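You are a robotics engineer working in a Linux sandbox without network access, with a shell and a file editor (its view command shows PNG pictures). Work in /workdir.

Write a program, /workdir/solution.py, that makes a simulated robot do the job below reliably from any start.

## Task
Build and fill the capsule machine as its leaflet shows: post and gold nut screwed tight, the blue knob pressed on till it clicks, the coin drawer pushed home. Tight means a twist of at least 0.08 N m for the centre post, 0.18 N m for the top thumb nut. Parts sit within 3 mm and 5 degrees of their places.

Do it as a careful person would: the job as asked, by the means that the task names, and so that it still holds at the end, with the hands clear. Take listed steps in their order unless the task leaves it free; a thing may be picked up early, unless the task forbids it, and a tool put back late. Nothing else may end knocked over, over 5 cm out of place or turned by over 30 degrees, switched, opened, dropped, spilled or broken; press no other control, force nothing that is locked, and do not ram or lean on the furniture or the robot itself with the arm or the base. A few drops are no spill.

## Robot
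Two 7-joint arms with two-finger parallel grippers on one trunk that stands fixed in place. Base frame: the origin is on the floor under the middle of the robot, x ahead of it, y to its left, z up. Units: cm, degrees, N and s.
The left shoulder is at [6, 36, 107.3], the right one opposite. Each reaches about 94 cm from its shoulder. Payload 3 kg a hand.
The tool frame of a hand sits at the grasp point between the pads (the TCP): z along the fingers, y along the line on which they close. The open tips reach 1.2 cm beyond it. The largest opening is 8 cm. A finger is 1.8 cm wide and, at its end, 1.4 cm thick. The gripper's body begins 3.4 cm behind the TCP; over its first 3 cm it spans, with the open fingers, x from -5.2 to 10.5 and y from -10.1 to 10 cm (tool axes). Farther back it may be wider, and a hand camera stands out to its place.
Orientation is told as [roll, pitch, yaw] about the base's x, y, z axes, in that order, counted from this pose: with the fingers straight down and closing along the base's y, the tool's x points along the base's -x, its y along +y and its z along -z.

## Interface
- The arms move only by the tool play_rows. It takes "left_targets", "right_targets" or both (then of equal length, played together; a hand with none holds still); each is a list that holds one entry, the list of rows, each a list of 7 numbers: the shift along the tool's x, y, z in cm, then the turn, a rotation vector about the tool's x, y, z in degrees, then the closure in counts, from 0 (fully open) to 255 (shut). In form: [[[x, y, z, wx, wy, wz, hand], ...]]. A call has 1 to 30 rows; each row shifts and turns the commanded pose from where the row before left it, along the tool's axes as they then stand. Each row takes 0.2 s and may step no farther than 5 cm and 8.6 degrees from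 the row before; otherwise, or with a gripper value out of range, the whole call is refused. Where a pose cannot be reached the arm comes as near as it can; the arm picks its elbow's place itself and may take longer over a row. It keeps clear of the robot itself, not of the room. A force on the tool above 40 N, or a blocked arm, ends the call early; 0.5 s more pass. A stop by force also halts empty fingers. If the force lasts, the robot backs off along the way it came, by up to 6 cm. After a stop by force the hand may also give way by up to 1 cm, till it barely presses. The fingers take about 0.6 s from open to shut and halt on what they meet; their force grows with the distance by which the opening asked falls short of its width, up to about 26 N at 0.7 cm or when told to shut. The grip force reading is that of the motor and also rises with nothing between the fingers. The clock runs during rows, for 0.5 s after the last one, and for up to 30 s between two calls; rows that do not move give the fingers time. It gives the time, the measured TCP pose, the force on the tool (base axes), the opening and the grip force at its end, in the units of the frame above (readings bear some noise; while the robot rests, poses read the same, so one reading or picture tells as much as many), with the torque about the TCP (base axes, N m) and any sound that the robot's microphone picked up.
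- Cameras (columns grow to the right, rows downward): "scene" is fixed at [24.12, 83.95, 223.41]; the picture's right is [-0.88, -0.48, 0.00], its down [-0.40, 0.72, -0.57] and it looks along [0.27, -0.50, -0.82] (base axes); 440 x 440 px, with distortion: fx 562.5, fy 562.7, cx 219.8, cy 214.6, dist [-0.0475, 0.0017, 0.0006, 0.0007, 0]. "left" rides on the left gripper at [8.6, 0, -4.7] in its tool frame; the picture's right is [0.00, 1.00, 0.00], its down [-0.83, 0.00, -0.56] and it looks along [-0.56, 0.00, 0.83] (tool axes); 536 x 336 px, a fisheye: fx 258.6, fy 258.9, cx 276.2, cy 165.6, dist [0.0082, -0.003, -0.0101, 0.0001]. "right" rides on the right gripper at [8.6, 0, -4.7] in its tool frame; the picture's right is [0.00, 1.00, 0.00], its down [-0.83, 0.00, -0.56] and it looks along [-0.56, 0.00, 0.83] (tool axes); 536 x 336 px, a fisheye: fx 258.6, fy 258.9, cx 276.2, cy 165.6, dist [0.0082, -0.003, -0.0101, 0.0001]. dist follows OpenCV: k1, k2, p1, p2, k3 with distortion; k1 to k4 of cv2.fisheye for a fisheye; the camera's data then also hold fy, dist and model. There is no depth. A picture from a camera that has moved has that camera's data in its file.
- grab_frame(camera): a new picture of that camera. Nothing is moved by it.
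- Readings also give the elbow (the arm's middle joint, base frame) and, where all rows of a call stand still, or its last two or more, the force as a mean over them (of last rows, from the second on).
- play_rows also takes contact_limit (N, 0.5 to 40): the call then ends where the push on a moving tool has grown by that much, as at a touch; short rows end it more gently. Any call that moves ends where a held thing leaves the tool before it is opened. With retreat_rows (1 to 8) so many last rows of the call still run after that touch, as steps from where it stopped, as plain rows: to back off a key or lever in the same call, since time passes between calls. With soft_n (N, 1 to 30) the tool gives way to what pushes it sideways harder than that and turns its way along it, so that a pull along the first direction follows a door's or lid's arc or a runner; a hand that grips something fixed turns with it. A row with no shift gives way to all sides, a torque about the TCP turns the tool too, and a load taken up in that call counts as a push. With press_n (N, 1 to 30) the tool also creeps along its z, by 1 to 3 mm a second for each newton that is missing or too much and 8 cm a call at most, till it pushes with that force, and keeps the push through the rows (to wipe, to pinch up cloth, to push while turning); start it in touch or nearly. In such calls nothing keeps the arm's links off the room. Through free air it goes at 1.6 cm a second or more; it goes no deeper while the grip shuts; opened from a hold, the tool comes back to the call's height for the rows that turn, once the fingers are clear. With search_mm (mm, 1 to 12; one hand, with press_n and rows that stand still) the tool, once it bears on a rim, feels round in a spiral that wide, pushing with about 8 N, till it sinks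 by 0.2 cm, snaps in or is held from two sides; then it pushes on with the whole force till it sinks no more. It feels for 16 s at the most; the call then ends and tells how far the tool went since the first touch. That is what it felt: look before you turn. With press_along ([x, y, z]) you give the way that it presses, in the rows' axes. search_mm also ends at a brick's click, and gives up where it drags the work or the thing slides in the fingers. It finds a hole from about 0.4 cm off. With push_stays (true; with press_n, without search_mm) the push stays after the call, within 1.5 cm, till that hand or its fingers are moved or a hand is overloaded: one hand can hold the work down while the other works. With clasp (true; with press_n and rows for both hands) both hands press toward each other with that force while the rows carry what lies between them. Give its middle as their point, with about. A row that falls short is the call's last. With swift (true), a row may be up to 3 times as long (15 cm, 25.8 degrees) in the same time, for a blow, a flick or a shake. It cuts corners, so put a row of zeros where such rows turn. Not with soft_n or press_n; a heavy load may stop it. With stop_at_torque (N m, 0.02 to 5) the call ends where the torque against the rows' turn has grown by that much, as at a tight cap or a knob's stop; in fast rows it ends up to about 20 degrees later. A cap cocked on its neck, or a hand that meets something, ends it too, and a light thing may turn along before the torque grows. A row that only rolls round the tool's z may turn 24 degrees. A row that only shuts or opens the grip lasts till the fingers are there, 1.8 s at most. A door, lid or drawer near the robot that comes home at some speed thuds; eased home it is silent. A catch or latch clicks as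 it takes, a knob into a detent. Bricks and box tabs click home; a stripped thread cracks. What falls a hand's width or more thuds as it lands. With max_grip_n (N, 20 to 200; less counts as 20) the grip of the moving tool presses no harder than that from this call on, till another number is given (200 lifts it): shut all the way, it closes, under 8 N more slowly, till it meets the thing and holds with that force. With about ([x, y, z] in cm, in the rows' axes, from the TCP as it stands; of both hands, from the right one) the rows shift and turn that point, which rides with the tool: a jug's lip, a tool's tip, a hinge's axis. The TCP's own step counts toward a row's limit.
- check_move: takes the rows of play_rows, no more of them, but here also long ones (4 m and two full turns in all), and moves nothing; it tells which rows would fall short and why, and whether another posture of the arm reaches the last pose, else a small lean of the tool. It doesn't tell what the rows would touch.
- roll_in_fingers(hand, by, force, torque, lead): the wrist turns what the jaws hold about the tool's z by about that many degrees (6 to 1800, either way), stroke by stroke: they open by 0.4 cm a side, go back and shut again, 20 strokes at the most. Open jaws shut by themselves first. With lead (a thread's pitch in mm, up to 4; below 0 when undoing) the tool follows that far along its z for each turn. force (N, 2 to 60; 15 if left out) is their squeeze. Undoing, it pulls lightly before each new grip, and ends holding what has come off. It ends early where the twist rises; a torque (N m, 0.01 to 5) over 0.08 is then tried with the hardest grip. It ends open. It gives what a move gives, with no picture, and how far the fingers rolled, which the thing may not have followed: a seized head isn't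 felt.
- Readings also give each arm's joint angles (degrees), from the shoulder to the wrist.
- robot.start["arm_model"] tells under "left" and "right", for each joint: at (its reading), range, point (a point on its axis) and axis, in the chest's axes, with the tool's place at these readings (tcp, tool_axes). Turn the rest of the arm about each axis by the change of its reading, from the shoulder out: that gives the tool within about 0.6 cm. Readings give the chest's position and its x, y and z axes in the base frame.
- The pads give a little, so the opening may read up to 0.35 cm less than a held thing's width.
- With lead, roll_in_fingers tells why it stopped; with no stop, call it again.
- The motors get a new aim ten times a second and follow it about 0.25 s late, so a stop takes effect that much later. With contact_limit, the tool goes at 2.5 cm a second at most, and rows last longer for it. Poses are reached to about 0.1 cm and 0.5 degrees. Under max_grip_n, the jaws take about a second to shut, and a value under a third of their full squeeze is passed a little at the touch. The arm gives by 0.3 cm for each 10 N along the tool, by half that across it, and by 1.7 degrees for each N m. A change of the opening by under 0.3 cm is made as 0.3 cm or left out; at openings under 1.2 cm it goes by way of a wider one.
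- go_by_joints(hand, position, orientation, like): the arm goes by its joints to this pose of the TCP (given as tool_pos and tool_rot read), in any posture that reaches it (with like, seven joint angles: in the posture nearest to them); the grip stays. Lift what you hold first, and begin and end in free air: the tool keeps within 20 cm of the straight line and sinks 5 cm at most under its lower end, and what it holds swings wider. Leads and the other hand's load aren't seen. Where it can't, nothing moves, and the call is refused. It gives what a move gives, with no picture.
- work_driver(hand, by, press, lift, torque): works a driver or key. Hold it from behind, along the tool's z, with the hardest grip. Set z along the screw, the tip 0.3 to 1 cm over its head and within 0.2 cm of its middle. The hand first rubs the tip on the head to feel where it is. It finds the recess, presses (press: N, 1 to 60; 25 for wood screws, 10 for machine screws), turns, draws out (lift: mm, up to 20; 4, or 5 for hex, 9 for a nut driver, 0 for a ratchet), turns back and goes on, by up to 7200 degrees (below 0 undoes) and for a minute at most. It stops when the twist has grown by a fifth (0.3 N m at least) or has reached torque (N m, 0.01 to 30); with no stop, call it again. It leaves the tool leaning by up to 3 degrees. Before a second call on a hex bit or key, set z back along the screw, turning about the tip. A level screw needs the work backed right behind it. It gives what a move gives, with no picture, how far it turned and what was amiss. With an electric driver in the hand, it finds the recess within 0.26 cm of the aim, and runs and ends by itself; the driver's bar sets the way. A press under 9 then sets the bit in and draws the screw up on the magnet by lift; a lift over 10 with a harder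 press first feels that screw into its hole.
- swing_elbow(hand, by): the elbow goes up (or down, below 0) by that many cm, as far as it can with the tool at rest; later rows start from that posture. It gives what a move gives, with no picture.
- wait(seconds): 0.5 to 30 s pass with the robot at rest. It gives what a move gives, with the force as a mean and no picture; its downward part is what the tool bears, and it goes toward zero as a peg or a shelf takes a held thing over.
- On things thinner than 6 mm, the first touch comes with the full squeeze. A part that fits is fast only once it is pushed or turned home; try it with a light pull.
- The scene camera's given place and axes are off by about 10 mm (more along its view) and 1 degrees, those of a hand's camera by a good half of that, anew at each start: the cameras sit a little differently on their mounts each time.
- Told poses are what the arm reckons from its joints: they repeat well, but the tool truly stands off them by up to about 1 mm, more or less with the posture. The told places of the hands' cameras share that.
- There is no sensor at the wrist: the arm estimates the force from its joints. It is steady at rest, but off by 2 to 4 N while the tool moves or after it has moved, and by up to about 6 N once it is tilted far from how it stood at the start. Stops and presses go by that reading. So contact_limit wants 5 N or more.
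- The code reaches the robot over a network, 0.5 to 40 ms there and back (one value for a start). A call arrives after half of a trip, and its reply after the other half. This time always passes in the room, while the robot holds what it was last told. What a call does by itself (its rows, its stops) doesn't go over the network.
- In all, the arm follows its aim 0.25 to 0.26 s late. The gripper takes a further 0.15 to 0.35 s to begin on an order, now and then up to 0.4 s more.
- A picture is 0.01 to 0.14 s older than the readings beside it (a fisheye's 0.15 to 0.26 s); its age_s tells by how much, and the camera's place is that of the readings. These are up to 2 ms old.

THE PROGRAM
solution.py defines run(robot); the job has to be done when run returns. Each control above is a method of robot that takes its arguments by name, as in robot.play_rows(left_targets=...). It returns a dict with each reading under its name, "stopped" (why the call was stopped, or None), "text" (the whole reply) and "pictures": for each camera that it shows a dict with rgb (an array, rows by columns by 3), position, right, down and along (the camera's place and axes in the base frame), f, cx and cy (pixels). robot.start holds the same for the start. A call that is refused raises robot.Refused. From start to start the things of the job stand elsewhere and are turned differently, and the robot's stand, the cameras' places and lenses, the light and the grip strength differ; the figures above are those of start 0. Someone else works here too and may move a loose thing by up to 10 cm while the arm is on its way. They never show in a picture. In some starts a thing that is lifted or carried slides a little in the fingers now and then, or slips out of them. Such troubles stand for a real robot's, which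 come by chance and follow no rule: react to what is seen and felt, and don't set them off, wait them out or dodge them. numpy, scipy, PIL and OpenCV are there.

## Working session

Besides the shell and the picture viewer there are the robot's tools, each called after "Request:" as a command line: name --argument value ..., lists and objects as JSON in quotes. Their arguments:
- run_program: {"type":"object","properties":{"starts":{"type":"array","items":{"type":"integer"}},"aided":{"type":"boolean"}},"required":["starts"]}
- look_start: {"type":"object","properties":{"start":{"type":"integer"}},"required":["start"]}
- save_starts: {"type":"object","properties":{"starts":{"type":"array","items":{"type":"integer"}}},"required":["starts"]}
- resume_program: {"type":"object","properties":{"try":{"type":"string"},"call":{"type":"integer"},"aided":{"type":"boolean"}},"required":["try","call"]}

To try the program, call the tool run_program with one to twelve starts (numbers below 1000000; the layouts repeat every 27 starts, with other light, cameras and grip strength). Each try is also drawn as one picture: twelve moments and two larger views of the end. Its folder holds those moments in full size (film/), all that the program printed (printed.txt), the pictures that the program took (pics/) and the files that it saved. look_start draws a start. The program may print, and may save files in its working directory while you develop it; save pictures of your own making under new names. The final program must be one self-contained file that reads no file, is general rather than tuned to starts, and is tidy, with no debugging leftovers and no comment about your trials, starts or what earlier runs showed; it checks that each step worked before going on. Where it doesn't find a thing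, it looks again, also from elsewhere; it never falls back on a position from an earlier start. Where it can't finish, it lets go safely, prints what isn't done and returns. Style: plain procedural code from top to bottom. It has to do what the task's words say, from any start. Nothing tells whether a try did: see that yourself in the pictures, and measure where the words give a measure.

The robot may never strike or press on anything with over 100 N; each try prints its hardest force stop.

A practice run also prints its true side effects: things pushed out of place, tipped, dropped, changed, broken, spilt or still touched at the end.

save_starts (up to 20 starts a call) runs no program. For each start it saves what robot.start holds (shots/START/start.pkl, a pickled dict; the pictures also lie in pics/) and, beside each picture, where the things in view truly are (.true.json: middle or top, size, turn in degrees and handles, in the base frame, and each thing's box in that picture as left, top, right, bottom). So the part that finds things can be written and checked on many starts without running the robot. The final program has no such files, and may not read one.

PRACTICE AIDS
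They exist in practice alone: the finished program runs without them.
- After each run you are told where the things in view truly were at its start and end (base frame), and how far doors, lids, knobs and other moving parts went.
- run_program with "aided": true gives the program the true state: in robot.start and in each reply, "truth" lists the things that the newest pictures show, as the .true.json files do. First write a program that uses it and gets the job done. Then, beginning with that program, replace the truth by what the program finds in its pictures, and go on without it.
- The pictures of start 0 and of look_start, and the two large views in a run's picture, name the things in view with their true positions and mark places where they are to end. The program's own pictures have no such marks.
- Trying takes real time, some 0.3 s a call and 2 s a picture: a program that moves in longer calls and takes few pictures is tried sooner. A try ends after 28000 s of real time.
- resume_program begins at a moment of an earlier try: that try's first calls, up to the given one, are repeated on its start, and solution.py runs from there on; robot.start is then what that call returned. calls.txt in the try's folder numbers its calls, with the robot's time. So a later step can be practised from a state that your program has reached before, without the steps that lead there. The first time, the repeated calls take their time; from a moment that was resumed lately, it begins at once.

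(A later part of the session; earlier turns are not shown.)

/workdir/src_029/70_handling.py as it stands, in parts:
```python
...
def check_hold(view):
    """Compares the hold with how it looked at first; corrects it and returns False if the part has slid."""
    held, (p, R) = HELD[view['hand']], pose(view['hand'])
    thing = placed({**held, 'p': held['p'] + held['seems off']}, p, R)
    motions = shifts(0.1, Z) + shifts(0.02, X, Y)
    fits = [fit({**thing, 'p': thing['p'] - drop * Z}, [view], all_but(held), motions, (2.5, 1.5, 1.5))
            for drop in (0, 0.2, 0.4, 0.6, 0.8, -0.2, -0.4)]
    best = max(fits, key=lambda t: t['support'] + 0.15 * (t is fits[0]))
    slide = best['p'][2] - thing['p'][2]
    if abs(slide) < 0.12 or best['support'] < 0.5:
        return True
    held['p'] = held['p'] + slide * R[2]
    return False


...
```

```bash
cd /workdir; cat src/10_head.py src/50_motion.py src/60_table.py
```

```text
"""Builds and fills the capsule machine. Lengths are in cm, angles in degrees, times in s.

A thing is a dict with its kind, its place p and its axes R. Its own frame has the origin in the
middle of its underside and z up; the machine's x points from its front to its back.
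"""
import cv2
import numpy as np
from scipy.spatial.transform import Rotation

X, Y, Z = np.eye(3)
ZERO = np.zeros(3)
DOWN = np.diag([-1.0, 1.0, -1.0])
TABLE = 74.0
PATIENCE = 2700
SHOULDER = {'left': np.array([6.0, 36.0, 107.3]), 'right': np.array([6.0, -36.0, 107.3])}
HOME = np.array([46.0, 0.0, -6.0])
LENS = np.array([8.6, 0.0, -4.7])
LENS_AXES = np.array([[0.0, 1.0, 0.0], [-0.8290, 0.0, -0.5592], [-0.5592, 0.0, 0.8290]]).T


class Setback(Exception):
    """A step went wrong, and may be tried again."""


class Unfinished(Exception):
    """The job can't be taken any further."""


def turn(vector):
    return Rotation.from_rotvec(np.array(vector, float), degrees=True).as_matrix()


def turn_of(R):
    return Rotation.from_matrix(R).as_rotvec(degrees=True)


def unit(v):
    return v / (np.linalg.norm(v, axis=-1, keepdims=True) + 1e-12)


def heading(v):
    return np.degrees(np.arctan2(v[1], v[0]))


def wrap(angle, period=360):
    return (angle + period / 2) % period - period / 2


def lean(thing):
    return np.degrees(np.arccos(np.clip(thing['R'][2, 2], -1, 1)))


def hand_axes(yaw, tilt):
    """The tool's axes with the camera facing yaw and the fingers tilted that way by tilt."""
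    return turn(yaw * Z) @ turn(-tilt * Y) @ DOWN


# ---------------------------------------------------------------- moving the hands

NOW = {}
HEARD = []
CLOSURE = {'left': 0, 'right': 0}
HELD = {}
THINGS = []
LOST = []


def call(robot, control, **arguments):
    NOW.update(getattr(robot, control)(**arguments))
    HEARD.extend(sound for sound in ('snap', 'click') if sound in NOW['text'].partition('heard:')[2])
    return NOW['stopped']


def check_time():
    if NOW['t'] > PATIENCE:
        raise Unfinished('it has taken too long')


def pose(hand):
    return tool_pose(hand, NOW)


def free_hands():
    return [hand for hand in SHOULDER if hand not in HELD]


def has_slipped(hand):
    return hand in HELD and NOW[hand + '_width'] < 0.5 * HELD[hand]['width']


def play(robot, hand, rows, **options):
    """Plays rows of shifts and turns; returns why they stopped early, if they did."""
    for i in range(0, len(rows), 30):
        targets = [[[*map(float, row), CLOSURE[hand]] for row in rows[i:i + 30]]]
        stopped = call(robot, 'play_rows', **{hand + '_targets': targets}, **options)
        if has_slipped(hand):
            raise Setback('it slipped out of the fingers')
        if stopped or 'out of reach' in NOW['text']:
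            return stopped
    return None


def set_opening(robot, hand, width):
    closure = int(round(255 * (1 - min(width, 8) / 8)))
    if closure != CLOSURE[hand]:
        CLOSURE[hand] = closure
        play(robot, hand, [np.zeros(6)])


def wrist_turn(hand, p, R):
    """How far the wrist is turned from the middle of its range."""
    return wrap(heading(R[:, 1]) - 90 - heading(p - SHOULDER[hand]) + (45 if hand == 'left' else -45))


def span(hand, p):
    return np.hypot(*(p - SHOULDER[hand])[:2])


def stretch(hand, p, R):
    """How far the wrist has to be from the shoulder; the arm is straight at 72 cm."""
    arm = p - 20.7 * R[:, 2] - SHOULDER[hand]
    along = arm @ R[:, 2]
    return np.hypot(along, np.sqrt(arm @ arm - along ** 2) - 8.8)


def between(hand, start, goal, step, angle=8):
    """Poses on the way from one pose to another: straight where the arm reaches, and turning as the wrist can."""
    (p0, R0), (p1, R1) = start, goal
    swing = heading(p1 - SHOULDER[hand]) - heading(p0 - SHOULDER[hand])
    yaw = swing + wrist_turn(hand, p1, R1) - wrist_turn(hand, p0, R0)
    rest = turn_of(R0.T @ turn(-yaw * Z) @ R1)
    n = int(max(np.linalg.norm(p1 - p0) / step, np.hypot(yaw, np.linalg.norm(rest)) / angle)) + 1
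    poses = [(p0 + s * (p1 - p0), turn(s * yaw * Z) @ R0 @ turn(s * rest)) for s in np.arange(1, n + 1) / n]
    most = max(71, stretch(hand, *start), stretch(hand, *goal))
    return [(p - max(0, stretch(hand, p, R) - most) * unit((p - SHOULDER[hand]) * (X + Y)), R) for p, R in poses]


def rows_through(hand, corners, step, angle=8):
    rows, (p, R) = [], pose(hand)
    for corner in corners:
        for q, Q in between(hand, (p, R), corner, step, angle):
            rows.append(np.r_[(q - p) @ R, turn_of(R.T @ Q)])
            p, R = q, Q
    return rows


def can_follow(robot, hand, corners):
    rows = [[*map(float, row), CLOSURE[hand]] for row in rows_through(hand, corners, 30, 45)]
    return 'every row is in reach' in robot.check_move(**{hand + '_targets': [rows[:30]]})['text']


def move(robot, hand, p, R=None, step=2.5, **options):
    return play(robot, hand, rows_through(hand, [(p, pose(hand)[1] if R is None else R)], step), **options)


def settle(robot, hand, p, R, within=0.12):
    """Goes to a pose close by, and takes out most of what is left between the hand and that pose."""
    for share in 1, 0.6, 0.6, 0.6:
        here, axes = pose(hand)
        if np.linalg.norm(here - p) < within and np.linalg.norm(turn_of(axes.T @ R)) < 0.8:
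            return
        if move(robot, hand, here + (share if np.linalg.norm(here - p) < 0.25 else 1) * (p - here), R):
            break
    if np.linalg.norm(pose(hand)[0] - p) > 0.3 + within:
        raise Setback('the hand did not get to its place')


def rise(robot, hand, by):
    move(robot, hand, pose(hand)[0] + by * Z)


def without(things, thing):
    return [t for t in things if t is not thing]


def obstacles(but=None):
    return np.vstack([surface(*without(THINGS, but)), *CLUTTER])


def clearance(hand, p, R, opening, points, load=None):
    """How near the hand, its wrist and what it holds come to the points, up to 4 cm."""
    points = points[(np.abs(points - p) < 32).all(1)]
    wrist = p - 20.7 * R[:, 2] + 8.8 * unit((SHOULDER[hand] - p) * (X + Y))
    gap = min(distance(points[np.linalg.norm(points - p + 6 * R[:, 2], axis=1) < 22], p, R, PALM),
              distance(points[np.linalg.norm(points - p, axis=1) < 11], p, R, fingers(opening)),
              distance(points[points[:, 2] > wrist[2] - 11], wrist, np.eye(3), [disc(7, -7, 7)]), 4)
    if load:
        load = placed(load, p, R)
        near = points[np.linalg.norm(points - load['p'], axis=1) < 18]
        gap = min(gap, distance(near, load['p'], load['R'], bulk(load)))
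    return gap


def route(hand, start, goal, opening, load, points):
    """The corners of a way up, across and down that is just high enough to clear everything."""
    for z in np.arange(max(start[0][2], goal[0][2]), 112, 1.5):
        up, over = [(np.r_[p[:2], z], R) for p, R in (start, goal)]
        if all(clearance(hand, p, R, opening, points, load) > 1.3 for p, R in between(hand, up, over, 2, 10)):
            break
    return [up, over, goal]


def unwind(robot, hand):
    """Takes an empty hand home by its joints, into the posture that the arm had at the start."""
    rise(robot, hand, max(0, TABLE + 27 - pose(hand)[0][2]))
    call(robot, 'go_by_joints', hand=hand, position=(SHOULDER[hand] + HOME).tolist(), orientation=[0, 0, 0],
         like=[float(angle) for angle in robot.start[hand + '_joint angles']])


def travel(robot, hand, p, R, within=0.3):
    """Goes to a pose over everything in between. An arm that has wound itself up first gets a fresh posture."""
    load, joints = HELD.get(hand), np.abs(NOW[hand + '_joint angles'])
    for again in False, True:
        if not load and (again or joints[0] > 90 or joints[2] > 120):
            unwind(robot, hand)
        up, over, goal = route(hand, pose(hand), (p, R), NOW[hand + '_width'], load, obstacles())
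        if play(robot, hand, rows_through(hand, [up, up, over, over, goal], 3 if load else 4)):
            raise Setback('the hand met something on its way')
        if load or np.linalg.norm(pose(hand)[0] - p) < 1 + within:
            break
    settle(robot, hand, p, R, within)


def park(robot, hand):
    if np.linalg.norm(pose(hand)[0] - SHOULDER[hand] - HOME) > 3:
        travel(robot, hand, SHOULDER[hand] + HOME, hand_axes(0, 0))


def make_room(robot, hand):
    park(robot, 'left' if hand == 'right' else 'right')


def look(robot, hand):
    call(robot, 'wait', seconds=0.5)
    return make_view(hand, robot.grab_frame(camera=hand)['pictures'][hand], NOW)


def tip_drop(R):
    """How far the fingertips reach below the TCP."""
    return 1.2 * abs(R[2, 2]) + 0.9 * abs(R[2, 0])


def awkwardness(hand, p, R, opening, points, gripped):
    """The cost of gripping a thing near the limits of the arm or near other things; infinite if it won't do."""
    reach, twist = stretch(hand, p, R), abs(wrist_turn(hand, p, R))
    across = -p[1] * np.sign(SHOULDER[hand][1])
    gap = min(p[2] + R[2] @ middle - np.abs(R[2]) @ half - TABLE for middle, half, _ in PALM)
    if reach > 71.6 or twist > 155 or across > 20 or gap < 0.25:
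        return np.inf
    under_tips = (points[:, 2] < p[2] - tip_drop(R) - 0.05) & (np.abs(points - p) < 4.5).all(1)
    gap = min(gap, clearance(hand, p, R, opening, points[~under_tips]), distance(surface(gripped), p, R, PALM) + 0.4)
    if gap < 0.25:
        return np.inf
    return (6 * max(0, 1.3 - gap) ** 2 - 0.15 * gap + 0.15 * max(0, reach - 68) ** 2
            + 0.002 * max(0, twist - 120) ** 2 + 0.02 * across + 0.6 * abs(R[2, 0]))


# ---------------------------------------------------------------- keeping track of the table

LOOKOUTS = [{'right': [(80, -20), (64, -20)], 'left': [(80, 14), (78, 30), (64, 22)]},
            {'right': [(74, -27), (72, -6), (62, -4)], 'left': [(62, 8), (73, 20), (84, 25), (72, 36)]}]


def first(kind):
    return next(t for t in THINGS if t['kind'] == kind)


def all_but(thing=None):
    """Everything else that may show in a picture."""
    return without(THINGS, thing) + [placed(t, *pose(hand)) for hand, t in HELD.items() if t is not thing]


def view_from(robot, hand, p, R, within=0.3):
    make_room(robot, hand)
    travel(robot, hand, p, R, within)
    return look(robot, hand)


def views_from_above(robot, hand, spots):
    """Views straight down, with the camera beyond the fingers."""
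    places = [np.array([x, y, TABLE + (31 if hand in HELD else 22)]) for x, y in spots]
    return [view_from(robot, hand, p, hand_axes(heading(p - SHOULDER[hand]) + 180, -35), 3) for p in places]


def seek(thing, views, others):
    """Where the views show things like this one. One that fell may lie on its side, or on the machine."""
    kind = thing['kind']
    if not thing['fell'] or kind not in SEATS:
        return find_all(kind, views, others, thing['parts'])
    found = find_all(kind, views, others) if kind in ('post', 'tube') else []
    if not found and kind != 'tube':
        found = find_fallen(kind, views, others, thing['p'])
    if not found:
        fits = [fit_fallen({**on_machine(seat), 'p': on_machine(seat)['p'] + above * Z}, views, others)
                for seat in free_seats(kind) for above in (0, 0.7)]
        if kind not in ('post', 'tube'):
            fits = [t for t in fits if colour_match(views, t, [open_pixels(view, []) for view in views]) > 0.3]
        found = sorted((t for t in fits if t['support'] > 0.6 and t['seen'] > 60), key=lambda t: -t['support'])[:1]
    return found


def take_stock(views):
    """Finds lost things in the views. The nut looks like a capsule's cup, but for its stronger colour."""
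    for kinds in ['base'], ['lid'], ['wheel'], ['drawer'], ['knob'], ['holder'], ['post'], ['capsule', 'nut'], ['tube']:
        wanted = [t for kind in kinds for t in LOST if t['kind'] == kind]
        others = all_but()
        found = seek(wanted[0], views, others)[:len(wanted)] if wanted else []
        if len(found) == len(wanted):
            if len(found) > 1:
                found.sort(key=lambda t: colour_strength(views, t, others))
            for thing, seen in zip(wanted, found):
                thing.update(p=seen['p'], R=seen['R'], fell=lean(seen) > 10 or seen['p'][2] > TABLE + 1)
                LOST[:] = without(LOST, thing)
                THINGS.append(thing)


def look_around(robot):
    """Looks the table over from more and more places, till nothing is lost."""
    for i, spots in enumerate(LOOKOUTS[::-1] * 2):
        for thing in LOST:
            thing['fell'] = thing['fell'] or i > 1 and len(LOST) < 3
        if LOST:
            take_stock([view for hand in spots for view in views_from_above(robot, hand, spots[hand])])
    if LOST:
        raise Unfinished("can't find the " + ', '.join(t['kind'] for t in LOST))


def look_for_fallen(robot, hand, thing):
    """Seeks a part that the hand has dropped or left askew, first from a few places over where it was."""
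    THINGS[:] = without(THINGS, thing)
    LOST.append({**thing, 'fell': True})
    rise(robot, hand, max(0, TABLE + 20 - pose(hand)[0][2]))
    set_opening(robot, hand, 8)
    x, y = np.clip(thing['p'][:2], [68, -20], [84, 30])
    take_stock(views_from_above(robot, hand, [(x, y - 6), (x, y + 6), (x - 7, y)]))
    look_around(robot)


def spot_base(views):
    """Roughly where the base is, as the best of single views shows it."""
    found = [t for view in views for t in find_all('base', [view], [])]
    return max(found, key=lambda t: t['match'] + t['support'], default=None)


def views_of_base(robot, hand, base):
    views, shoulder = [], SHOULDER[hand]
    middle = base['p'] + base['R'] @ [-2, 0, 4]
    for yaw, tilt, away in (0, 20, 28), (75, 0, 24), (0, 0, 23), (-75, 0, 24), (-150, -35, 24):
        R = hand_axes(heading(middle - shoulder) + np.sign(shoulder[1]) * yaw, tilt)
        p = middle - R @ (LENS + away * LENS_AXES[:, 2])
        out = (p - shoulder) * (X + Y)
        p += max(0, TABLE + 18 - p[2]) * Z - max(0, np.linalg.norm(out) - 76) * unit(out)
        views.append(view_from(robot, hand, p, R))
    return views


def calibrate_hand(robot, hand, base):
    """Measures a hand's camera against the base; returns the base and that camera's views of the table."""
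    for spots in LOOKOUTS * 2:
        base = base or spot_base(views_from_above(robot, hand, spots[hand]))
        if not base:
            continue
        MOUNT[hand] = np.zeros(6)
        views = views_of_base(robot, hand, base)
        front, back = spot_base(views[2:3]), spot_base(views[4:])
        base = back and {**back, 'p': (back['p'] + (front or back)['p']) / 2}
        if base and (fitted := calibrate(base, views))['support'] > 0.6:
            views += views_from_above(robot, hand, LOOKOUTS[0][hand])
            base = calibrate(fitted, views, (5, 3, 2, 1.5, 1.5, 1.5))
            LEVEL[hand] = TABLE - base['p'][2]
            for item in [base, *views]:
                item['p'] = item['p'] + LEVEL[hand] * Z
            return base, views
    raise Unfinished("can't find the base")


def survey(robot):
    THINGS.clear()
    LOST.clear()
    base = spot_base([make_view(hand, robot.start['pictures'][hand], robot.start) for hand in SHOULDER])
    base, right = calibrate_hand(robot, 'right', base)
    base, left = calibrate_hand(robot, 'left', base)
    THINGS.append(base)
    LOST.extend(new_thing(kind, ZERO) for kind in [*SHAPES, 'capsule', 'capsule', 'capsule'] if kind != 'base')
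    take_stock(right[4:] + left[4:])
    look_around(robot)
    map_table(right + left, THINGS)


def refit(view, thing):
    """A thing as the view shows it near its known place, with how well its colour matches there."""
    others = all_but(thing)
    fitted = {**fit(thing, [view], others, reaches=(8, 6, 4, 2.5, 1.5, 1.5)), 'match': 0.85}
    if thing['kind'] == 'tube':
        contrast = rim_contrast(view, fitted, others)
        if len(contrast) > 45:
            fitted['match'] = fitted['support'] = np.median(contrast.mean(1)) / 4.5
    elif not thing['fell']:
        hiding = [t for t in others if (t['kind'], thing['kind']) != ('holder', 'post')]
        counts = colour_counts(view, fitted, open_pixels(view, hiding)) + 30
        fitted['match'] = counts[0] / counts[1] + 0.15 * (thing['kind'] == 'post')
    return fitted


def lose(thing):
    THINGS[:] = without(THINGS, thing)
    LOST.append(thing)


def locate(robot, view, target):
    """Corrects the target's place by a view, and seeks whatever has left its place near it.

    Returns False if anything has been moved, so that the plan no longer holds."""
    before = target['p']
    for thing in [t for t in THINGS if np.linalg.norm(t['p'] - before) < 20]:
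        fitted = refit(view, thing)
        if thing is target:
            gone = fitted['match'] + fitted['support'] < (1 if fitted['support'] > 0.4 else 1.26)
            thing['fell'] = thing['fell'] or gone and fitted['match'] > 0.86
        else:
            gone = fitted['support'] < 0.3 and fitted['match'] < 0.45
        if gone:
            lose(thing)
        elif thing is target:
            thing.update(p=fitted['p'], R=fitted['R'])
    if not LOST:
        return np.linalg.norm(target['p'] - before) < 0.8
    if not any(thing['fell'] for thing in LOST):
        take_stock([view])
    if LOST:
        rise(robot, view['hand'], max(0, TABLE + 25 - view['p'][2]))
        take_stock([look(robot, view['hand']), view])
        look_around(robot)
    return False
```

```bash
cd /workdir; sed -i "s/t\['support'\] + 0.15 \* (t is fits\[0\])/t['support'] + 0.25 * (t is fits[0])/" src/70_handling.py; grep -n "t is fits" src/70_handling.py; python3 dev/undef.py; dev/mk.sh final; cp -r src src_030; grep -nE "open\(|pickle|imwrite|truth|np\.save|np\.load" solution.py; awk 'length>120' solution.py | wc -l; grep -n "print(" solution.py; grep -n "#" solution.py
```

```text
273:    best = max(fits, key=lambda t: t['support'] + 0.25 * (t is fits[0]))
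undefined []
unused []
dup set()
long []
1718 solution.py
0
1697:            print(f'The {hand} hand could not be taken clear: {trouble}')
1714:            print(f'Stopped: {reason}. Not done: ' + ', '.join(name for name, *_ in STEPS[i:]))
1717:        print('The machine is built and filled.')
58:# ---------------------------------------------------------------- shapes of the parts and the hand
236:# ---------------------------------------------------------------- pictures
307:# ---------------------------------------------------------------- fitting shapes to edges
422:# ---------------------------------------------------------------- finding things
690:# ---------------------------------------------------------------- moving the hands
890:# ---------------------------------------------------------------- keeping track of the table
1069:# ---------------------------------------------------------------- taking parts and seating them
1071:# The width that the jaws read on a part, the TCP's height on it, and the least height of the fingertips.
1072:# The last three are grips on the base.
1076:# A part's places on the machine, how far off them it is looked at on its way in, and how far short of them
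1077:# it may seem to be when it is in: about half of what it is short when it stands on a rim.
1083:# The parts that may tip over, each with its grips then: the axis along which the jaws close, the width, the point.
1461:# ---------------------------------------------------------------- the steps
```

```bash
cd /workdir; cat src/20_shapes.py src/30_vision.py
```

```text
# ---------------------------------------------------------------- shapes of the parts and the hand

def box(x0, x1, y0, y1, z0, z1):
    """A solid is its middle, its half sizes and whether it is round about z."""
    low, high = np.array([x0, y0, z0], float), np.array([x1, y1, z1], float)
    return (low + high) / 2, (high - low) / 2, False


def disc(r, z0, z1, x=0, y=0):
    return (*box(x - r, x + r, y - r, y + r, z0, z1)[:2], True)


def line(a, b, step=0.8):
    """An edge is a row of points, each followed by the edge's direction there."""
    a, b = np.array(a, float), np.array(b, float)
    n = max(2, round(np.linalg.norm(b - a) / step))
    share = 0.06 + 0.88 * (np.arange(n) + 0.5) / n
    return np.c_[a + share[:, None] * (b - a), np.tile(unit(b - a), (n, 1))]


def ring(r, z, x=0, y=0, count=None):
    a = np.linspace(0, 2 * np.pi, count or int(16 + 12 * r), endpoint=False)
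    return np.c_[x + r * np.cos(a), y + r * np.sin(a), z + 0 * a, -np.sin(a), np.cos(a), 0 * a]


def path(*corners, step=0.8):
    return np.vstack([line(a, b, step) for a, b in zip(corners, corners[1:])])


def oblong(x0, x1, y0, y1, z, step=0.8):
    return path((x0, y0, z), (x1, y0, z), (x1, y1, z), (x0, y1, z), (x0, y0, z), step=step)


def skin(solid, step=0.4):
    """Points all over a solid's surface."""
    middle, half, is_round = solid
    axes = [np.linspace(-1, 1, int(2 * h / step) + 3) for h in half]
    q = np.stack(np.meshgrid(*axes), -1).reshape(-1, 3)
    q = q[np.abs(q).max(1) == 1]
    if is_round:
        q[:, :2] = unit(q[:, :2]) * np.abs(q[:, :2]).max(1, keepdims=True)
    return middle + q * half


def shape(colour, period, solids, edges, flanks=(), clear=(), smooth=False):
    """period: the turn after which it looks the same, 0 if round; flanks: round solids with outlines of their own;
    smooth: but for its bore, its edges show only against the background."""
    return {'colour': colour, 'period': period, 'solids': solids, 'edges': np.vstack(edges), 'flanks': flanks,
            'skin': np.vstack([skin(s) for s in [*solids, *clear]]), 'clear': list(clear), 'smooth': smooth,
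            'hulls': [skin(s, s[1][0] / 2 if s[2] else 99) for s in solids]}


POCKETS = [(2.4, 2.4), (2.4, -2.4), (-2.4, 2.4), (-2.4, -2.4)]
PIN = (-9.36, -3.3)
SHAPES = {
    'base': shape(
        'red', 360,
        [box(-6.67, 6.67, -6.66, 6.66, 0.07, 6.68), box(-11.56, -6.6, -6.18, 6.18, 0.07, 4.0),
         box(-12.95, -11.5, -5.42, -1.16, 0.07, 0.26), disc(0.59, 6.6, 8.48), disc(0.29, 8.4, 9.55),
         disc(0.35, 4, 4.92, *PIN)],
        [oblong(-6.67, 6.67, -6.66, 6.66, 6.68), ring(6.0, 6.73), ring(0.37, 4.92, *PIN),
         path((-6.67, -6.66, 0.07), (6.67, -6.66, 0.07), (6.67, 6.66, 0.07), (-6.67, 6.66, 0.07)),
         path((-6.7, -6.18, 4.0), (-11.56, -6.18, 4.0), (-11.56, 6.18, 4.0), (-6.7, 6.18, 4.0)),
         path((-6.7, -6.18, 0.07), (-11.56, -6.18, 0.07), (-11.56, -6.18, 4.0)),
         path((-11.56, -1.1, 0.07), (-11.56, 6.18, 0.07), (-11.56, 6.18, 4.0)),
         line((-11.56, 6.18, 0.07), (-6.7, 6.18, 0.07)),
         path((-11.56, -5.42, 0.26), (-12.95, -5.42, 0.26), (-12.95, -1.16, 0.26), (-11.56, -1.16, 0.26)),
         path((-11.57, -5.4, 0.4), (-11.57, -5.4, 2.47), (-11.57, -1.17, 2.47), (-11.57, -1.17, 0.4)),
         path((-7.0, 1.33, 4.04), (-10.74, 1.33, 4.04), (-10.74, 5.28, 4.04), (-7.0, 5.28, 4.04)),
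         path(*[(-6.69, y, z) for y, z in ((-5.5, 4.38), (-5.5, 6.39), (5.5, 6.39), (5.5, 4.38), (-5.5, 4.38))])],
        [disc(0.59, 6.8, 8.4), disc(0.29, 8.8, 9.5), disc(0.35, 4.1, 4.9, *PIN)]),
    'wheel': shape(
        'grey', 90, [disc(5.29, 0.1, 1.19), disc(1.14, 1.1, 2.51)],
        [ring(5.29, 0.1), ring(5.29, 1.19), ring(1.15, 2.51), ring(0.59, 2.51)] + [ring(1.5, 1.2, *p) for p in POCKETS],
        [disc(1.14, 1.2, 2.5)]),
    'capsule': shape(
        'yellow', 0, [disc(1.37, 0.1, 1.25)], [ring(1.35, 0.1), ring(1.39, 1.25)], [disc(1.38, 0.15, 1.25)],
        [disc(1.33, 1.2, 2.8), disc(1.0, 2.7, 3.5)]),
    'holder': shape(
        'wood', 90, [box(-2.17, 2.17, -2.17, 2.17, 0, 1.99)],
        [oblong(-2.17, 2.17, -2.17, 2.17, z, 0.6) for z in (0, 1.99)]
        + [line((x, y, 0), (x, y, 2)) for x in (-2.17, 2.17) for y in (-2.17, 2.17)]),
    'post': shape(
        'grey', 0, [disc(0.8, 0, 4.1), disc(0.27, 4.0, 8.88)], [ring(0.79, 0), ring(0.25, 8.88)],
        [disc(0.8, 0.1, 3.9), disc(0.29, 4.4, 8.8)]),
    'tube': shape(None, 0, [], [ring(5.8, 7.2), ring(5.5, 7.2)], clear=[disc(5.8, 0, 7.2)]),
    'lid': shape(
        'red', 0, [disc(6.0, 0.8, 1.12), disc(5.4, 0, 0.9), disc(3.4, 1.1, 1.7), disc(1.28, 1.1, 3.92)],
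        [ring(6.0, 0.8), ring(6.0, 1.12), ring(1.29, 3.92), ring(0.35, 3.93)], [disc(1.28, 2.2, 3.9)]),
    'nut': shape(
        'yellow', 0, [disc(1.45, 0.07, 1.56), disc(1.29, 0.07, 1.77)],
        [ring(1.45, 0.07), ring(1.45, 1.56), ring(1.29, 1.77), ring(0.32, 0.07)], [disc(1.47, 0.1, 1.5)], smooth=True),
    'knob': shape(
        'blue', 0, [disc(1.55, 0.09, 1.54), disc(1.35, 0.09, 1.8)],
        [ring(1.54, 0.09), ring(1.55, 1.54), ring(1.35, 1.8), ring(0.42, 0.09)], [disc(1.56, 0.25, 1.5)], smooth=True),
    'drawer': shape(
        'green', 360, [box(-1.18, 3.7, -2.03, 2.03, 0, 1.85), box(-3.63, -1.1, -0.55, 0.55, 0.08, 1.78)],
        [oblong(-1.18, 3.7, -2.03, 2.03, z, 0.5) for z in (0, 1.85)]
        + [oblong(-0.87, 3.1, -1.7, 1.7, 1.88, 0.5),
           path((-1.2, -0.55, 1.8), (-3.63, -0.55, 1.77), (-3.63, 0.55, 1.77), (-1.2, 0.55, 1.8), step=0.3),
           path((-3.63, -0.55, 1.7), (-3.63, -0.55, 0.08), (-3.63, 0.55, 0.08), (-3.63, 0.55, 1.7), step=0.3)]),
}
PALM = [box(-2.1, 2.1, -10.2, 10.2, -5, -3.4), box(-2.9, 2.9, -10.2, 10.2, -11.5, -4.8),
        box(-5.3, -2.8, -1.7, 1.7, -8, -4.5), box(7.3, 11.1, -1.5, 1.5, -8, -3.4),
        box(2.8, 9, -1.2, 1.2, -10.5, -7), disc(5, -26, -11), box(-3, 3, -9.5, 0, -16, -11)]


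def fingers(opening):
    a = opening / 2
    return [box(-x, x, *sorted((side * y0, side * y1)), z0, z1) for side in (-1, 1)
            for x, y0, y1, z0, z1 in ((0.9, a, a + 1.45, -0.6, 1.2), (1.0, a + 0.85, a + 2.0, -1.5, -0.5),
                                      (1.1, a + 1.4, a + 2.7, -3.5, -1.4))]


def new_thing(kind, p, R=np.eye(3)):
    """Its parts are the things that sit on it, given in its own frame."""
    return {'kind': kind, 'p': np.array(p, float), 'R': R, 'parts': [], 'fell': False}


def resting(kind, p, yaw=0, pitch=0):
    """A thing, tipped over by pitch about its own y, that rests with its middle over the point p."""
    R = turn(yaw * Z) @ turn(pitch * Y)
    points = SHAPES[kind]['skin'] @ R.T
    return new_thing(kind, p - np.r_[points[:, :2].mean(0) * (pitch > 0), min(points[:, 2].min(), 0)], R)


def placed(thing, p, R):
    """A thing that is given in the frame (p, R), in the robot's frame."""
    return {**thing, 'p': p + R @ thing['p'], 'R': R @ thing['R']}


def relative(thing, p, R):
    return placed(thing, -R.T @ p, R.T)


def with_parts(things):
    return [*things, *(placed(part, t['p'], t['R']) for t in things for part in t['parts'])]


def surface(*things):
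    return np.vstack([SHAPES[t['kind']]['skin'] @ t['R'].T + t['p'] for t in with_parts(things)] + [np.zeros((0, 3))])


def bulk(thing):
    return SHAPES[thing['kind']]['solids'] + SHAPES[thing['kind']]['clear']


def distance(points, p, R, solids):
    """How far the nearest of the points is from solids in the frame (p, R); below 0 if it is inside."""
    q = (points - p) @ R
    least = np.inf
    for middle, half, is_round in solids:
        d = np.abs(q - middle)
        if is_round:
            d = np.c_[np.hypot(d[:, 0], d[:, 1]), d[:, 2]] - half[1:]
        else:
            d = d - half
        least = min(least, (np.linalg.norm(np.maximum(d, 0), axis=1) + np.minimum(d.max(1), 0)).min(initial=np.inf))
    return least


def hidden(points, eye, p, R, solids, grow):
    """Which of the points the solids, grown a little, hide from the eye."""
    q = (points - p) @ R
    ray = (eye - points) @ R + 1e-9
    result = np.zeros(len(q), bool)
    for middle, half, is_round in solids:
        o, half = q - middle, half + grow
        ends = np.stack([(-half - o) / ray, (half - o) / ray])
        enter, leave = ends.min(0).max(1), ends.max(0).min(1)
        if is_round:
            a, b = (ray[:, :2] ** 2).sum(1), (o[:, :2] * ray[:, :2]).sum(1)
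            root = np.sqrt(np.maximum(b * b - a * ((o[:, :2] ** 2).sum(1) - half[0] ** 2), 0))
            enter, leave = np.maximum(enter, (-b - root) / a), np.minimum(leave, (-b + root) / a)
        result |= (enter < leave) & (leave > 0) & (enter < 1)
    return result


# ---------------------------------------------------------------- pictures

MOUNT = {'left': np.zeros(6), 'right': np.zeros(6)}
LEVEL = {'left': 0.0, 'right': 0.0}
BALANCE = {}
COLOURS = {'red': (-20, 15, 0.35, 1), 'wood': (18, 39, 0.14, 0.6), 'yellow': (35.5, 75, 0.33, 1),
           'green': (85, 155, 0.3, 1), 'table': (190, 230, 0.15, 0.42), 'blue': (208, 240, 0.5, 1),
           'grey': (-60, 300, 0, 0.13)}


def make_view(hand, picture, reading):
    """A picture with its pose and colour masks. A camera's first one sets its white balance by the blue table."""
    rgb = picture['rgb'].astype(np.float32)
    smooth = cv2.GaussianBlur(rgb, (0, 0), 0.8)
    if hand not in BALANCE:
        lit = smooth[smooth.sum(2) > 120]
        order = np.argsort(lit[:, 2] / (lit[:, 0] + 1))
        bluest = lit[order[len(lit) * 80 // 100:len(lit) * 95 // 100]]
        BALANCE[hand] = np.float32([101, 119, 138]) / np.median(bluest, 0)
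    hue, strength, light = cv2.split(cv2.cvtColor(smooth * BALANCE[hand], cv2.COLOR_RGB2HSV))
    hue = (hue + 60) % 360 - 60
    masks = {name: (hue >= h0) & (hue <= h1) & (strength >= s0) & (strength <= s1) & (light > 20)
             for name, (h0, h1, s0, s1) in COLOURS.items()}
    p, R = tool_pose(hand, reading)
    return {'hand': hand, 'rgb': rgb, 'masks': masks, 'strength': strength, 'dist': picture['dist'],
            'focal': np.array([picture['f'], picture['fy']]), 'middle': np.array([picture['cx'], picture['cy']]),
            'p': p, 'R': R, 'opening': reading[hand + '_width']}


def tool_pose(hand, reading):
    """The hand's place and axes, with heights levelled so that the table's top is at TABLE."""
    R = Rotation.from_euler('xyz', reading[hand + '_tool_rot'], degrees=True).as_matrix()
    return reading[hand + '_tool_pos'] + LEVEL[hand] * Z, R @ DOWN


def camera(view):
    """The camera's place and axes, from the tool's pose and the measured error of the mount."""
    mount, axes = MOUNT[view['hand']], view['R'] @ LENS_AXES
    return view['p'] + view['R'] @ LENS + axes @ mount[:3], axes @ turn(mount[3:])


def lens_factor(view, angle):
    return 1 + sum(k * angle ** (2 * i + 2) for i, k in enumerate(view['dist']))


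def project(view, points):
    eye, axes = camera(view)
    q = (points - eye) @ axes
    angle = np.minimum(np.arctan2(np.hypot(q[..., 0], q[..., 1]), q[..., 2]), 1.4)[..., None]
    return view['middle'] + view['focal'] * unit(q[..., :2]) * angle * lens_factor(view, angle)


def sight(view, pixel):
    """The direction in which a pixel looks."""
    off = (np.asarray(pixel) - view['middle']) / view['focal']
    angle = np.linalg.norm(off)
    for _ in range(5):
        angle = np.linalg.norm(off) / lens_factor(view, angle)
    return camera(view)[1] @ np.r_[unit(off) * np.sin(angle), np.cos(angle)]


def in_picture(view, pixels):
    size = np.array(view['rgb'].shape[1::-1])
    return ((pixels > 3) & (pixels < size - 4)).all(-1) & (np.linalg.norm(pixels - view['middle'], axis=-1) < 258)


def sample(image, pixels):
    pixels = pixels.astype(np.float32)
    return cv2.remap(image, pixels[..., 0], pixels[..., 1], cv2.INTER_CUBIC, borderMode=cv2.BORDER_REPLICATE)


# ---------------------------------------------------------------- fitting shapes to edges

def outline(view, thing, others):
    """The points and directions of those edges of a thing that the view shows."""
    model, eye = SHAPES[thing['kind']], camera(view)[0]
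    edges = [model['edges']]
    for middle, half, _ in model['flanks']:
        to_eye = (eye - thing['p']) @ thing['R'] - middle
        for side in (-1, 1):
            a = np.arctan2(to_eye[1], to_eye[0]) + side * np.arccos(min(1, half[0] / np.hypot(*to_eye[:2])))
            at = middle + half[0] * np.array([np.cos(a), np.sin(a), 0])
            edges.append(line(at - half * Z, at + half * Z, 0.35))
    edges = np.vstack(edges)
    points, along = edges[:, :3] @ thing['R'].T + thing['p'], edges[:, 3:] @ thing['R'].T
    seen = in_picture(view, project(view, points))
    seen &= ~hidden(points, eye, view['p'], view['R'], fingers(view['opening']), 0.15)
    if model['smooth']:
        bore = np.hypot(edges[:, 0], edges[:, 1]) < 0.5
        seen &= bore | ~hidden(points, 2 * points - eye, thing['p'], thing['R'], model['solids'], -0.03)
    for other in with_parts([thing, *others]):
        seen &= ~hidden(points, eye, other['p'], other['R'], SHAPES[other['kind']]['solids'], -0.03)
    return points[seen], along[seen]


def match_edges(view, thing, others, reach):
    """For each point of the outline: the way across it, and how far off and how sure the picture's edge is."""
    points, along = outline(view, thing, others)
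    if not len(points):
        return points, np.zeros((0, 2)), np.zeros(0), np.zeros(0)
    pixels = project(view, points)
    along = unit(project(view, points + 0.01 * along) - pixels)
    across = np.c_[-along[:, 1], along[:, 0]]
    steps = np.arange(-reach - 1.5, reach + 1.6, 0.5)
    strip = pixels[:, None] + steps[:, None] * across[:, None]
    profile = np.mean([sample(view['rgb'], strip + k * along[:, None]) for k in (-1.5, -0.5, 0.5, 1.5)], 0)
    slope = np.linalg.norm(profile[:, 3:] + profile[:, 2:-1] - profile[:, 1:-2] - profile[:, :-3], axis=2) / 2
    steps = (steps[4:-1] + steps[1:-4]) / 2
    before, here, after = slope[:, :-2], slope[:, 1:-1], slope[:, 2:]
    merit = np.sqrt(here) * (here >= after) * (here > before) * np.exp(-(steps / reach) ** 2)
    best = np.arange(len(points)), merit.argmax(1)
    a, b, c = before[best], here[best], after[best]
    offset = steps[best[1]] + np.clip(0.25 * (a - c) / np.minimum(a - 2 * b + c, -1e-6), -0.5, 0.5)
    faint = 0.25 if thing['kind'] == 'tube' else 1
    return points, across, offset, np.clip((b / faint - 4) / 16, 0, 1) * (merit[best] > 0)


def slopes(view, points, across, motions, pivot):
    """How many pixels each motion (a shift, then a turn about the pivot) carries the edges across."""
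    pixels = project(view, points)
    moved = [points + 1e-3 * (m[:3] + np.cross(np.radians(m[3:]), points - pivot)) for m in motions]
    return np.stack([((project(view, q) - pixels) * across).sum(1) * 1e3 for q in moved], 1)


def solve(J, offset, weight, reach, so_far):
    """Robust least squares for the amounts of the motions, each of which is likely to stay within 1."""
    step = np.zeros(J.shape[1])
    for _ in range(8):
        w = weight / (1 + ((J @ step - offset) / (0.25 * reach)) ** 2)
        step = np.linalg.solve((J.T * w) @ J + 0.5 * np.eye(len(step)), (J.T * w) @ offset - 0.5 * so_far)
    return step


def shifted(thing, motion, pivot):
    R = turn(motion[3:])
    return {**thing, 'p': pivot + R @ (thing['p'] - pivot) + motion[:3], 'R': R @ thing['R']}


def shifts(size, *axes):
    return [np.r_[size * a, ZERO] for a in axes]


def turns(size, *axes):
    return [np.r_[ZERO, size * a] for a in axes]


ON_TABLE = shifts(2, X, Y) + turns(15, Z)


def fit(thing, views, others, motions=ON_TABLE, reaches=(6, 4, 2.5, 1.5, 1.5), pivot=None):
    """The thing, moved till its outline lies on the pictures' edges. 'support' is the share that does."""
    pivot = thing['p'] if pivot is None else pivot
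    amounts, fitted = np.zeros(len(motions)), thing
    for reach in reaches:
        rows = []
        for view in views:
            points, across, offset, weight = match_edges(view, fitted, others, reach)
            slack = 0.6 + 5 / np.linalg.norm(points - camera(view)[0], axis=1)
            rows.append((slopes(view, points, across, motions, pivot), offset, weight, slack))
        J, offset, weight, slack = (np.concatenate(part) for part in zip(*rows))
        step = solve(J, offset, weight, reach, amounts)
        amounts += step
        fitted = shifted(thing, amounts @ motions, pivot)
    agree = (np.abs(J @ step - offset) < slack) & (weight > 0.1)
    return {**fitted, 'support': agree.sum() / max(len(agree), 10), 'seen': len(agree)}


def calibrate(base, views, reaches=(14, 10, 7, 5, 3, 2, 1.5, 1.5)):
    """Finds the error of a camera's mount, and the base's place, from that camera's views of the base."""
    hand = views[0]['hand']
    motions = np.array(ON_TABLE + shifts(0.03, Z))
    spread = np.array([0.6, 0.6, 0.8, 0.8, 0.8, 0.8])
    for reach in reaches:
        rows = []
        for view in views:
            points, across, offset, weight = match_edges(view, base, [], reach)
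            eye, axes = camera(view)
            of_mount = -slopes(view, points, across, shifts(1, *axes.T) + turns(1, *axes.T), eye) * spread
            rows.append((np.c_[slopes(view, points, across, motions, base['p']), of_mount], offset, weight))
        J, offset, weight = (np.concatenate(part) for part in zip(*rows))
        step = solve(J, offset, weight, reach, np.r_[ZERO, (base['p'][2] - TABLE) / 0.03, MOUNT[hand] / spread])
        base = shifted(base, step[:4] @ motions, base['p'])
        MOUNT[hand] = MOUNT[hand] + step[4:] * spread
    return {**base, 'support': np.mean((np.abs(J @ step - offset) < 0.8) & (weight > 0.1))}
```

```bash
cd /workdir; cat src/40_find.py
```

```text
# ---------------------------------------------------------------- finding things

FREE_TOP = []
CLUTTER = [np.zeros((0, 3))]


def cover(view, p, R, hulls):
    """The pixels that convex clouds of points cover."""
    mask = np.zeros(view['rgb'].shape[:2], np.uint8)
    for hull in hulls:
        corners = cv2.convexHull(np.round(project(view, hull @ R.T + p) * 16).astype(np.int32))
        cv2.fillConvexPoly(mask, corners, 1, shift=4)
    return mask


def silhouette(view, thing):
    return cover(view, thing['p'], thing['R'], SHAPES[thing['kind']]['hulls'])


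def grown(mask, pixels):
    return cv2.dilate(mask.astype(np.uint8), np.ones((2 * pixels + 1, 2 * pixels + 1), np.uint8))


def opened(mask, pixels):
    """A mask without whatever is thinner than that."""
    return cv2.morphologyEx(np.uint8(mask), cv2.MORPH_OPEN, np.ones((pixels, pixels), np.uint8))


def open_pixels(view, others):
    """The pixels that show neither the fingers nor any of the other things."""
    taken = grown(cover(view, view['p'], view['R'], [skin(s, 1.5) for s in fingers(view['opening'])]), 3)
    for other in with_parts(others):
        taken |= grown(silhouette(view, other), 1)
    rows, columns = np.indices(taken.shape)
    return (in_picture(view, np.dstack([columns, rows])) & (taken == 0)).astype(np.uint8)


def colour_counts(view, thing, free):
    """How many of its pixels have the thing's colour, and how many would if nothing around it had."""
    for part in with_parts([thing])[1:]:
        free = free & ~cover(view, part['p'], part['R'], [SHAPES[part['kind']]['skin'][::3]])
    inside = silhouette(view, thing) & free
    coloured = view['masks'][SHAPES[thing['kind']]['colour']] & free
    area = cv2.countNonZero(inside)
    around = grown(inside, int(2 + 0.1 * area ** 0.5))
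    return np.array([cv2.countNonZero(inside & coloured), cv2.countNonZero(inside | around & coloured)])


def colour_match(views, thing, frees):
    counts = sum(colour_counts(view, thing, free) for view, free in zip(views, frees))
    return counts[0] / (counts[1] + 20)


def colour_strength(views, thing, others):
    shown = [view['strength'][silhouette(view, thing) & open_pixels(view, others) > 0] for view in views]
    return np.median(np.concatenate(shown))


def middle_of(mask):
    m = cv2.moments(mask, True)
    return np.array([m['m10'], m['m01']]) / m['m00'] if m['m00'] else None


def on_level(view, pixel, z):
    eye, ray = camera(view)[0], sight(view, pixel)
    return eye + ray * (z - eye[2]) / min(ray[2], -0.05)


def lay_on_blob(view, thing, blob, free):
    """Slides a thing on its level till its silhouette's middle lies on the blob's."""
    z = surface(thing)[:, 2].mean()
    for _ in range(4):
        inside = silhouette(view, thing) & free
        near = grown(inside, int(3 + 0.15 * cv2.countNonZero(inside) ** 0.5))
        here, there = middle_of(inside), middle_of(blob & near)
        if here is None or there is None:
            break
        thing = {**thing, 'p': thing['p'] + (on_level(view, there, z) - on_level(view, here, z)) * (X + Y)}
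    return thing


def edge_match(view, thing, others):
    _, _, offset, weight = match_edges(view, thing, others, 4)
    return (weight * np.exp(-offset ** 2 / 6)).sum() / max(len(weight), 10)


def within_reach(p):
    """Whether a point lies over the table's free top, as far as that is known, and near enough to an arm."""
    on_top = not FREE_TOP or np.linalg.norm(FREE_TOP[0] - p[:2], axis=1).min() < 0.8
    return on_top and p[0] > 46 and min(np.linalg.norm((p - s)[:2]) for s in SHOULDER.values()) < 94


def blobs(mask):
    """The patches of a mask, each with its area and its middle."""
    count, labels, stats, middles = cv2.connectedComponentsWithStats(mask)
    areas = stats[:, cv2.CC_STAT_AREA]
    return [(np.uint8(labels == i), areas[i], middles[i]) for i in range(1, count) if areas[i] >= 40]


def find_all(kind, views, others, parts=()):
    """Every place where the views show a thing of this kind standing on the table, the best match first."""
    if kind == 'tube':
        return find_tube(views, others)
    if kind == 'post':
        posts = [fit(new_thing(kind, t['p'] + 0.5 * Z), views, others) for t in others if t['kind'] == 'holder']
        frees = [open_pixels(view, [t for t in others if t['kind'] != 'holder']) for view in views]
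        return [post for post in posts if post['support'] + colour_match(views, post, frees) > 0.84]
    model, found = SHAPES[kind], []
    frees = [open_pixels(view, others) for view in views]
    for view, free in zip(views, frees):
        for blob, area, pixel in blobs(view['masks'][model['colour']] & free):
            middle = on_level(view, pixel, TABLE + model['skin'][:, 2].mean()) * (X + Y) + TABLE * Z
            if not within_reach(middle) or any(np.linalg.norm(t['p'] - middle) < 1.5 for t in found):
                continue
            if not 0.35 < area / (cv2.countNonZero(silhouette(view, new_thing(kind, middle)) & free) + 1) < 2.2:
                continue
            guesses = [lay_on_blob(view, {**new_thing(kind, middle, turn(yaw * Z)), 'parts': list(parts)}, blob, free)
                       for yaw in range(0, max(model['period'], 1), 10)]
            guess = max(guesses, key=lambda t: colour_match([view], t, [free]) + edge_match(view, t, others))
            thing = fit(guess, views, others, reaches=(8, 6, 4, 2.5, 1.5, 1.5))
            thing['match'] = colour_match(views, thing, frees)
            if thing['match'] > 0.55 and thing['support'] > {'holder': 0.62, 'base': 0.1}.get(kind, 0.35):
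                found.append(thing)
    found.sort(key=lambda t: -t['match'] - t['support'])
    return [t for i, t in enumerate(found) if all(np.linalg.norm(t['p'] - u['p']) > 2 for u in found[:i])]


def footings(view, pixel, points, around):
    """The places where a thing would show at that pixel: on the table, or on other things close around."""
    places = []
    for z in TABLE + np.arange(0, 15, 0.4):
        p = on_level(view, pixel, z + 1)
        off = np.linalg.norm(points[:, :2] - p[:2], axis=1)
        for top in {points[off < radius, 2].max(initial=TABLE) for radius in (0.7, around)}:
            if abs(top - z) < 0.21 and within_reach(p):
                places.append(np.r_[p[:2], top])
    return places


def fit_fallen(thing, views, others, reaches=(8, 6, 4, 2.5, 1.5, 1.5)):
    """On the bare table a thing lies flat on one of its sides; on or against other things it may lie anyhow."""
    points, period = surface(thing), SHAPES[thing['kind']]['period']
    askew = points[:, 2].min() > TABLE + 0.15 or abs(wrap(lean(thing), 90)) > 5
    motions = ON_TABLE + shifts(0.5, Z) + turns(6, X, Y) if askew else ON_TABLE
    thing = fit(thing, views, others, motions, reaches, points.mean(0))
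    points = surface(thing)
    if askew and points[:, 2].min() < TABLE + 0.3 and lean(thing) < 10:
        flat = new_thing(thing['kind'], np.r_[thing['p'][:2], TABLE], turn(heading(thing['R'][:, 0]) * Z))
        return fit(flat, views, others, reaches=reaches)
    if not period:
        thing['R'] = turn(heading(thing['R'][:, 2]) * Z) @ turn(lean(thing) * Y)
    if period == 90:
        spins = [{**thing, 'R': thing['R'] @ turn(spin * Z)} for spin in range(0, 90, 10)]
        thing = max(spins, key=lambda t: sum(edge_match(view, t, others) for view in views))
        thing = fit(thing, views, others, shifts(0.3, X, Y, Z) + turns(4, X, Y, Z), reaches[2:], points.mean(0))
    return thing


def likeness(views, thing, frees):
    """How well the colours match. A capsule's clear dome is told by the ring in it, and the underside of the
    nut or the knob by its dark bore."""
    match, up = colour_match(views, thing, frees), thing['R'][:, 2]
    if thing['kind'] == 'capsule':
        dome = thing['p'] + np.linspace(1.6, 2.6, 8)[None, :, None] * up
        bare = [sample(view['masks']['table'] & free, project(view, dome)) for view, free in zip(views, frees)]
        match -= 0.4 * np.mean(bare)
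    if SHAPES[thing['kind']]['smooth'] and up[2] < -0.5:
        face = np.array([ring(r, 0, count=12)[:, :3] for r in (0.15, 0.8)]) @ thing['R'].T + thing['p']
        bore, rim = np.mean([np.median(sample(view['rgb'], project(view, face)).sum(2), 1) for view in views], 0)
        match += 0.75 - np.clip(bore / (rim + 1), 0.5, 1)
    return match


def landings(kind, p, points):
    """The ways in which a thing may have come to rest over a point: on any side, or leaning on what is near."""
    model, yaws = SHAPES[kind], range(0, 360, 15)
    pitches = (0,) if kind in ('wheel', 'lid') else (0, 90, 180)
    ways = [(p, yaw, pitch) for pitch in pitches for yaw in yaws if model['period'] == 360 or pitch == 90 or not yaw]
    if np.linalg.norm(points[:, :2] - p[:2], axis=1).min() < np.abs(model['skin']).max():
        ways += [(np.r_[p[:2], z], yaw, pitch) for z in {TABLE, p[2]} for yaw in yaws[::2]
                 for pitch in ((75, 105) if kind == 'post' else (15, 35))]
    return [resting(kind, *way) for way in ways]


def find_fallen(kind, views, others, dropped_at):
    """Like find_all, for a thing that may have come down on any side, and on top of other things.
    The post can only roll in a circle, so grey things far from where it was dropped are not taken for it."""
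    model, points, tried, found = SHAPES[kind], surface(*others), [], []
    alike_in_colour = [{**t, 'parts': []} for t in with_parts(others) if SHAPES[t['kind']]['colour'] == model['colour']]
    on_top, beside = ([open_pixels(view, hiding) for view in views] for hiding in (alike_in_colour, others))
    for i, view in enumerate(views):
        coloured = view['masks'][model['colour']] & on_top[i]
        for blob, area, pixel in blobs(opened(coloured, 3) if kind == 'post' else coloured):
            for p in footings(view, pixel, points, 3 if kind == 'post' else 0.7):
                if kind == 'post' and np.hypot(*(p - dropped_at)[:2]) > 22:
                    continue
                frees = beside if p[2] == TABLE else on_top
                expected = cv2.countNonZero(silhouette(view, resting(kind, p, 0, 45)) & on_top[i])
                if not 0.3 < area / (expected + 1) < 3 or any(np.linalg.norm(p - q) < 1 for q in tried):
                    continue
                tried.append(p)
                guesses = [lay_on_blob(view, guess, blob & frees[i], frees[i]) for guess in landings(kind, p, points)]
                guesses.sort(key=lambda t: -likeness(views, t, frees) - edge_match(view, t, others))
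                fits = [fit_fallen(guess, views, others) for guess in guesses[:6]]
                found += [{**t, 'match': likeness(views, t, frees)} for t in fits]
    found = [t for t in found if t['match'] > 0.35 and t['support'] > 0.45 and surface(t)[:, 2].min() > TABLE - 0.4]
    return sorted(found, key=lambda t: -t['match'] - t['support'] + 0.08 * (abs(wrap(lean(t), 90)) > 1))[:1]


def from_above(view, image, z, cell):
    """An image redrawn on a level grid over the working area, and that grid's points."""
    x, y = np.meshgrid(np.arange(40, 112, cell), np.arange(-55, 65, cell), indexing='ij')
    points = np.dstack([x, y, np.full_like(x, z)])
    pixels = project(view, points)
    return sample(image.astype(np.float32), pixels) * in_picture(view, pixels), points


def rim_contrast(view, tube, others):
    """For points along the tube's rim, by how much they are brighter than the table inside and outside of it."""
    plain = 1 - grown(view['masks']['table'] & open_pixels(view, others) == 0, 2)
    radii = 5.1, 5.25, 5.55, 5.65, 5.75, 6.05, 6.2
    pixels = project(view, np.array([tube['p'] + ring(1, 7.2, count=180)[:, :3] * [r, r, 1] for r in radii]))
    light = sample(view['rgb'].mean(2), pixels)[:, sample(plain, pixels).all(0)]
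    return light[2:5].mean(0)[:, None] - np.c_[light[:2].mean(0), light[5:].mean(0)]


def find_tube(views, others):
    """The clear tube shows only as the thin bright ring of its rim."""
    cell, z = 0.15, TABLE + 7.2
    radii = np.hypot(*np.mgrid[-42:43, -42:43]) * cell
    rim = np.float32(np.abs(radii - 5.65) < 0.15)
    total, count = 0, 0
    for view in views:
        light, points = from_above(view, view['rgb'].mean(2), z, cell)
        plain = (view['masks']['table'] | view['masks']['grey']) & open_pixels(view, others)
        usable = 1 - grown(from_above(view, plain, z, cell)[0] < 0.5, 4)
        ridge = np.clip(cv2.GaussianBlur(light, (0, 0), 0.8) - cv2.GaussianBlur(light, (0, 0), 2.5), -1.5, 1.5)
        total = total + cv2.filter2D(ridge * usable, -1, rim / rim.sum())
        count = count + cv2.filter2D(np.float32(usable), -1, rim / rim.sum())
    merit = total / np.sqrt(count + 0.3)
    for _ in range(6):
        best = points[np.unravel_index(merit.argmax(), merit.shape)]
        merit[np.linalg.norm(points - best, axis=2) < 1.5] = -np.inf
        tube = fit(new_thing('tube', best - 7.2 * Z), views, others, reaches=(2.5, 2, 1.5))
        contrast = np.concatenate([rim_contrast(view, tube, others) for view in views])
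        if len(contrast) > 70 and np.median(contrast.min(1)) > 1.5 and within_reach(tube['p']):
            return [tube]
    return []


def map_table(views, things, height=12.5):
    """Notes the table's free top, and walls in whatever else stands on it; being unknown, that counts as tall."""
    bare, other = 0, 0
    for view in views:
        free = open_pixels(view, things)
        seen, points = from_above(view, view['masks']['table'] & free, TABLE, 0.5)
        bare = bare + (seen > 0.5)
        other = other + (from_above(view, ~view['masks']['table'] & free, TABLE, 0.5)[0] > 0.5)
    top = opened(bare > other, 7)
    cv2.fillConvexPoly(top, cv2.convexHull(cv2.findNonZero(top)), 1)
    clutter = np.uint8((other > 1) & (bare <= 0.1 * other)) & cv2.erode(top, np.ones((5, 5), np.uint8))
    clutter = opened(clutter, 5)
    walls = points[clutter > cv2.erode(clutter, np.ones((3, 3), np.uint8))]
    roof = points[::2, ::2][clutter[::2, ::2] > 0] + height * Z
    CLUTTER.append(np.vstack([roof] + [walls + h * Z for h in np.linspace(0.5, height, 13)]))
    FREE_TOP.append(points[cv2.erode(top & ~clutter, np.ones((7, 7), np.uint8)) > 0, :2])
```

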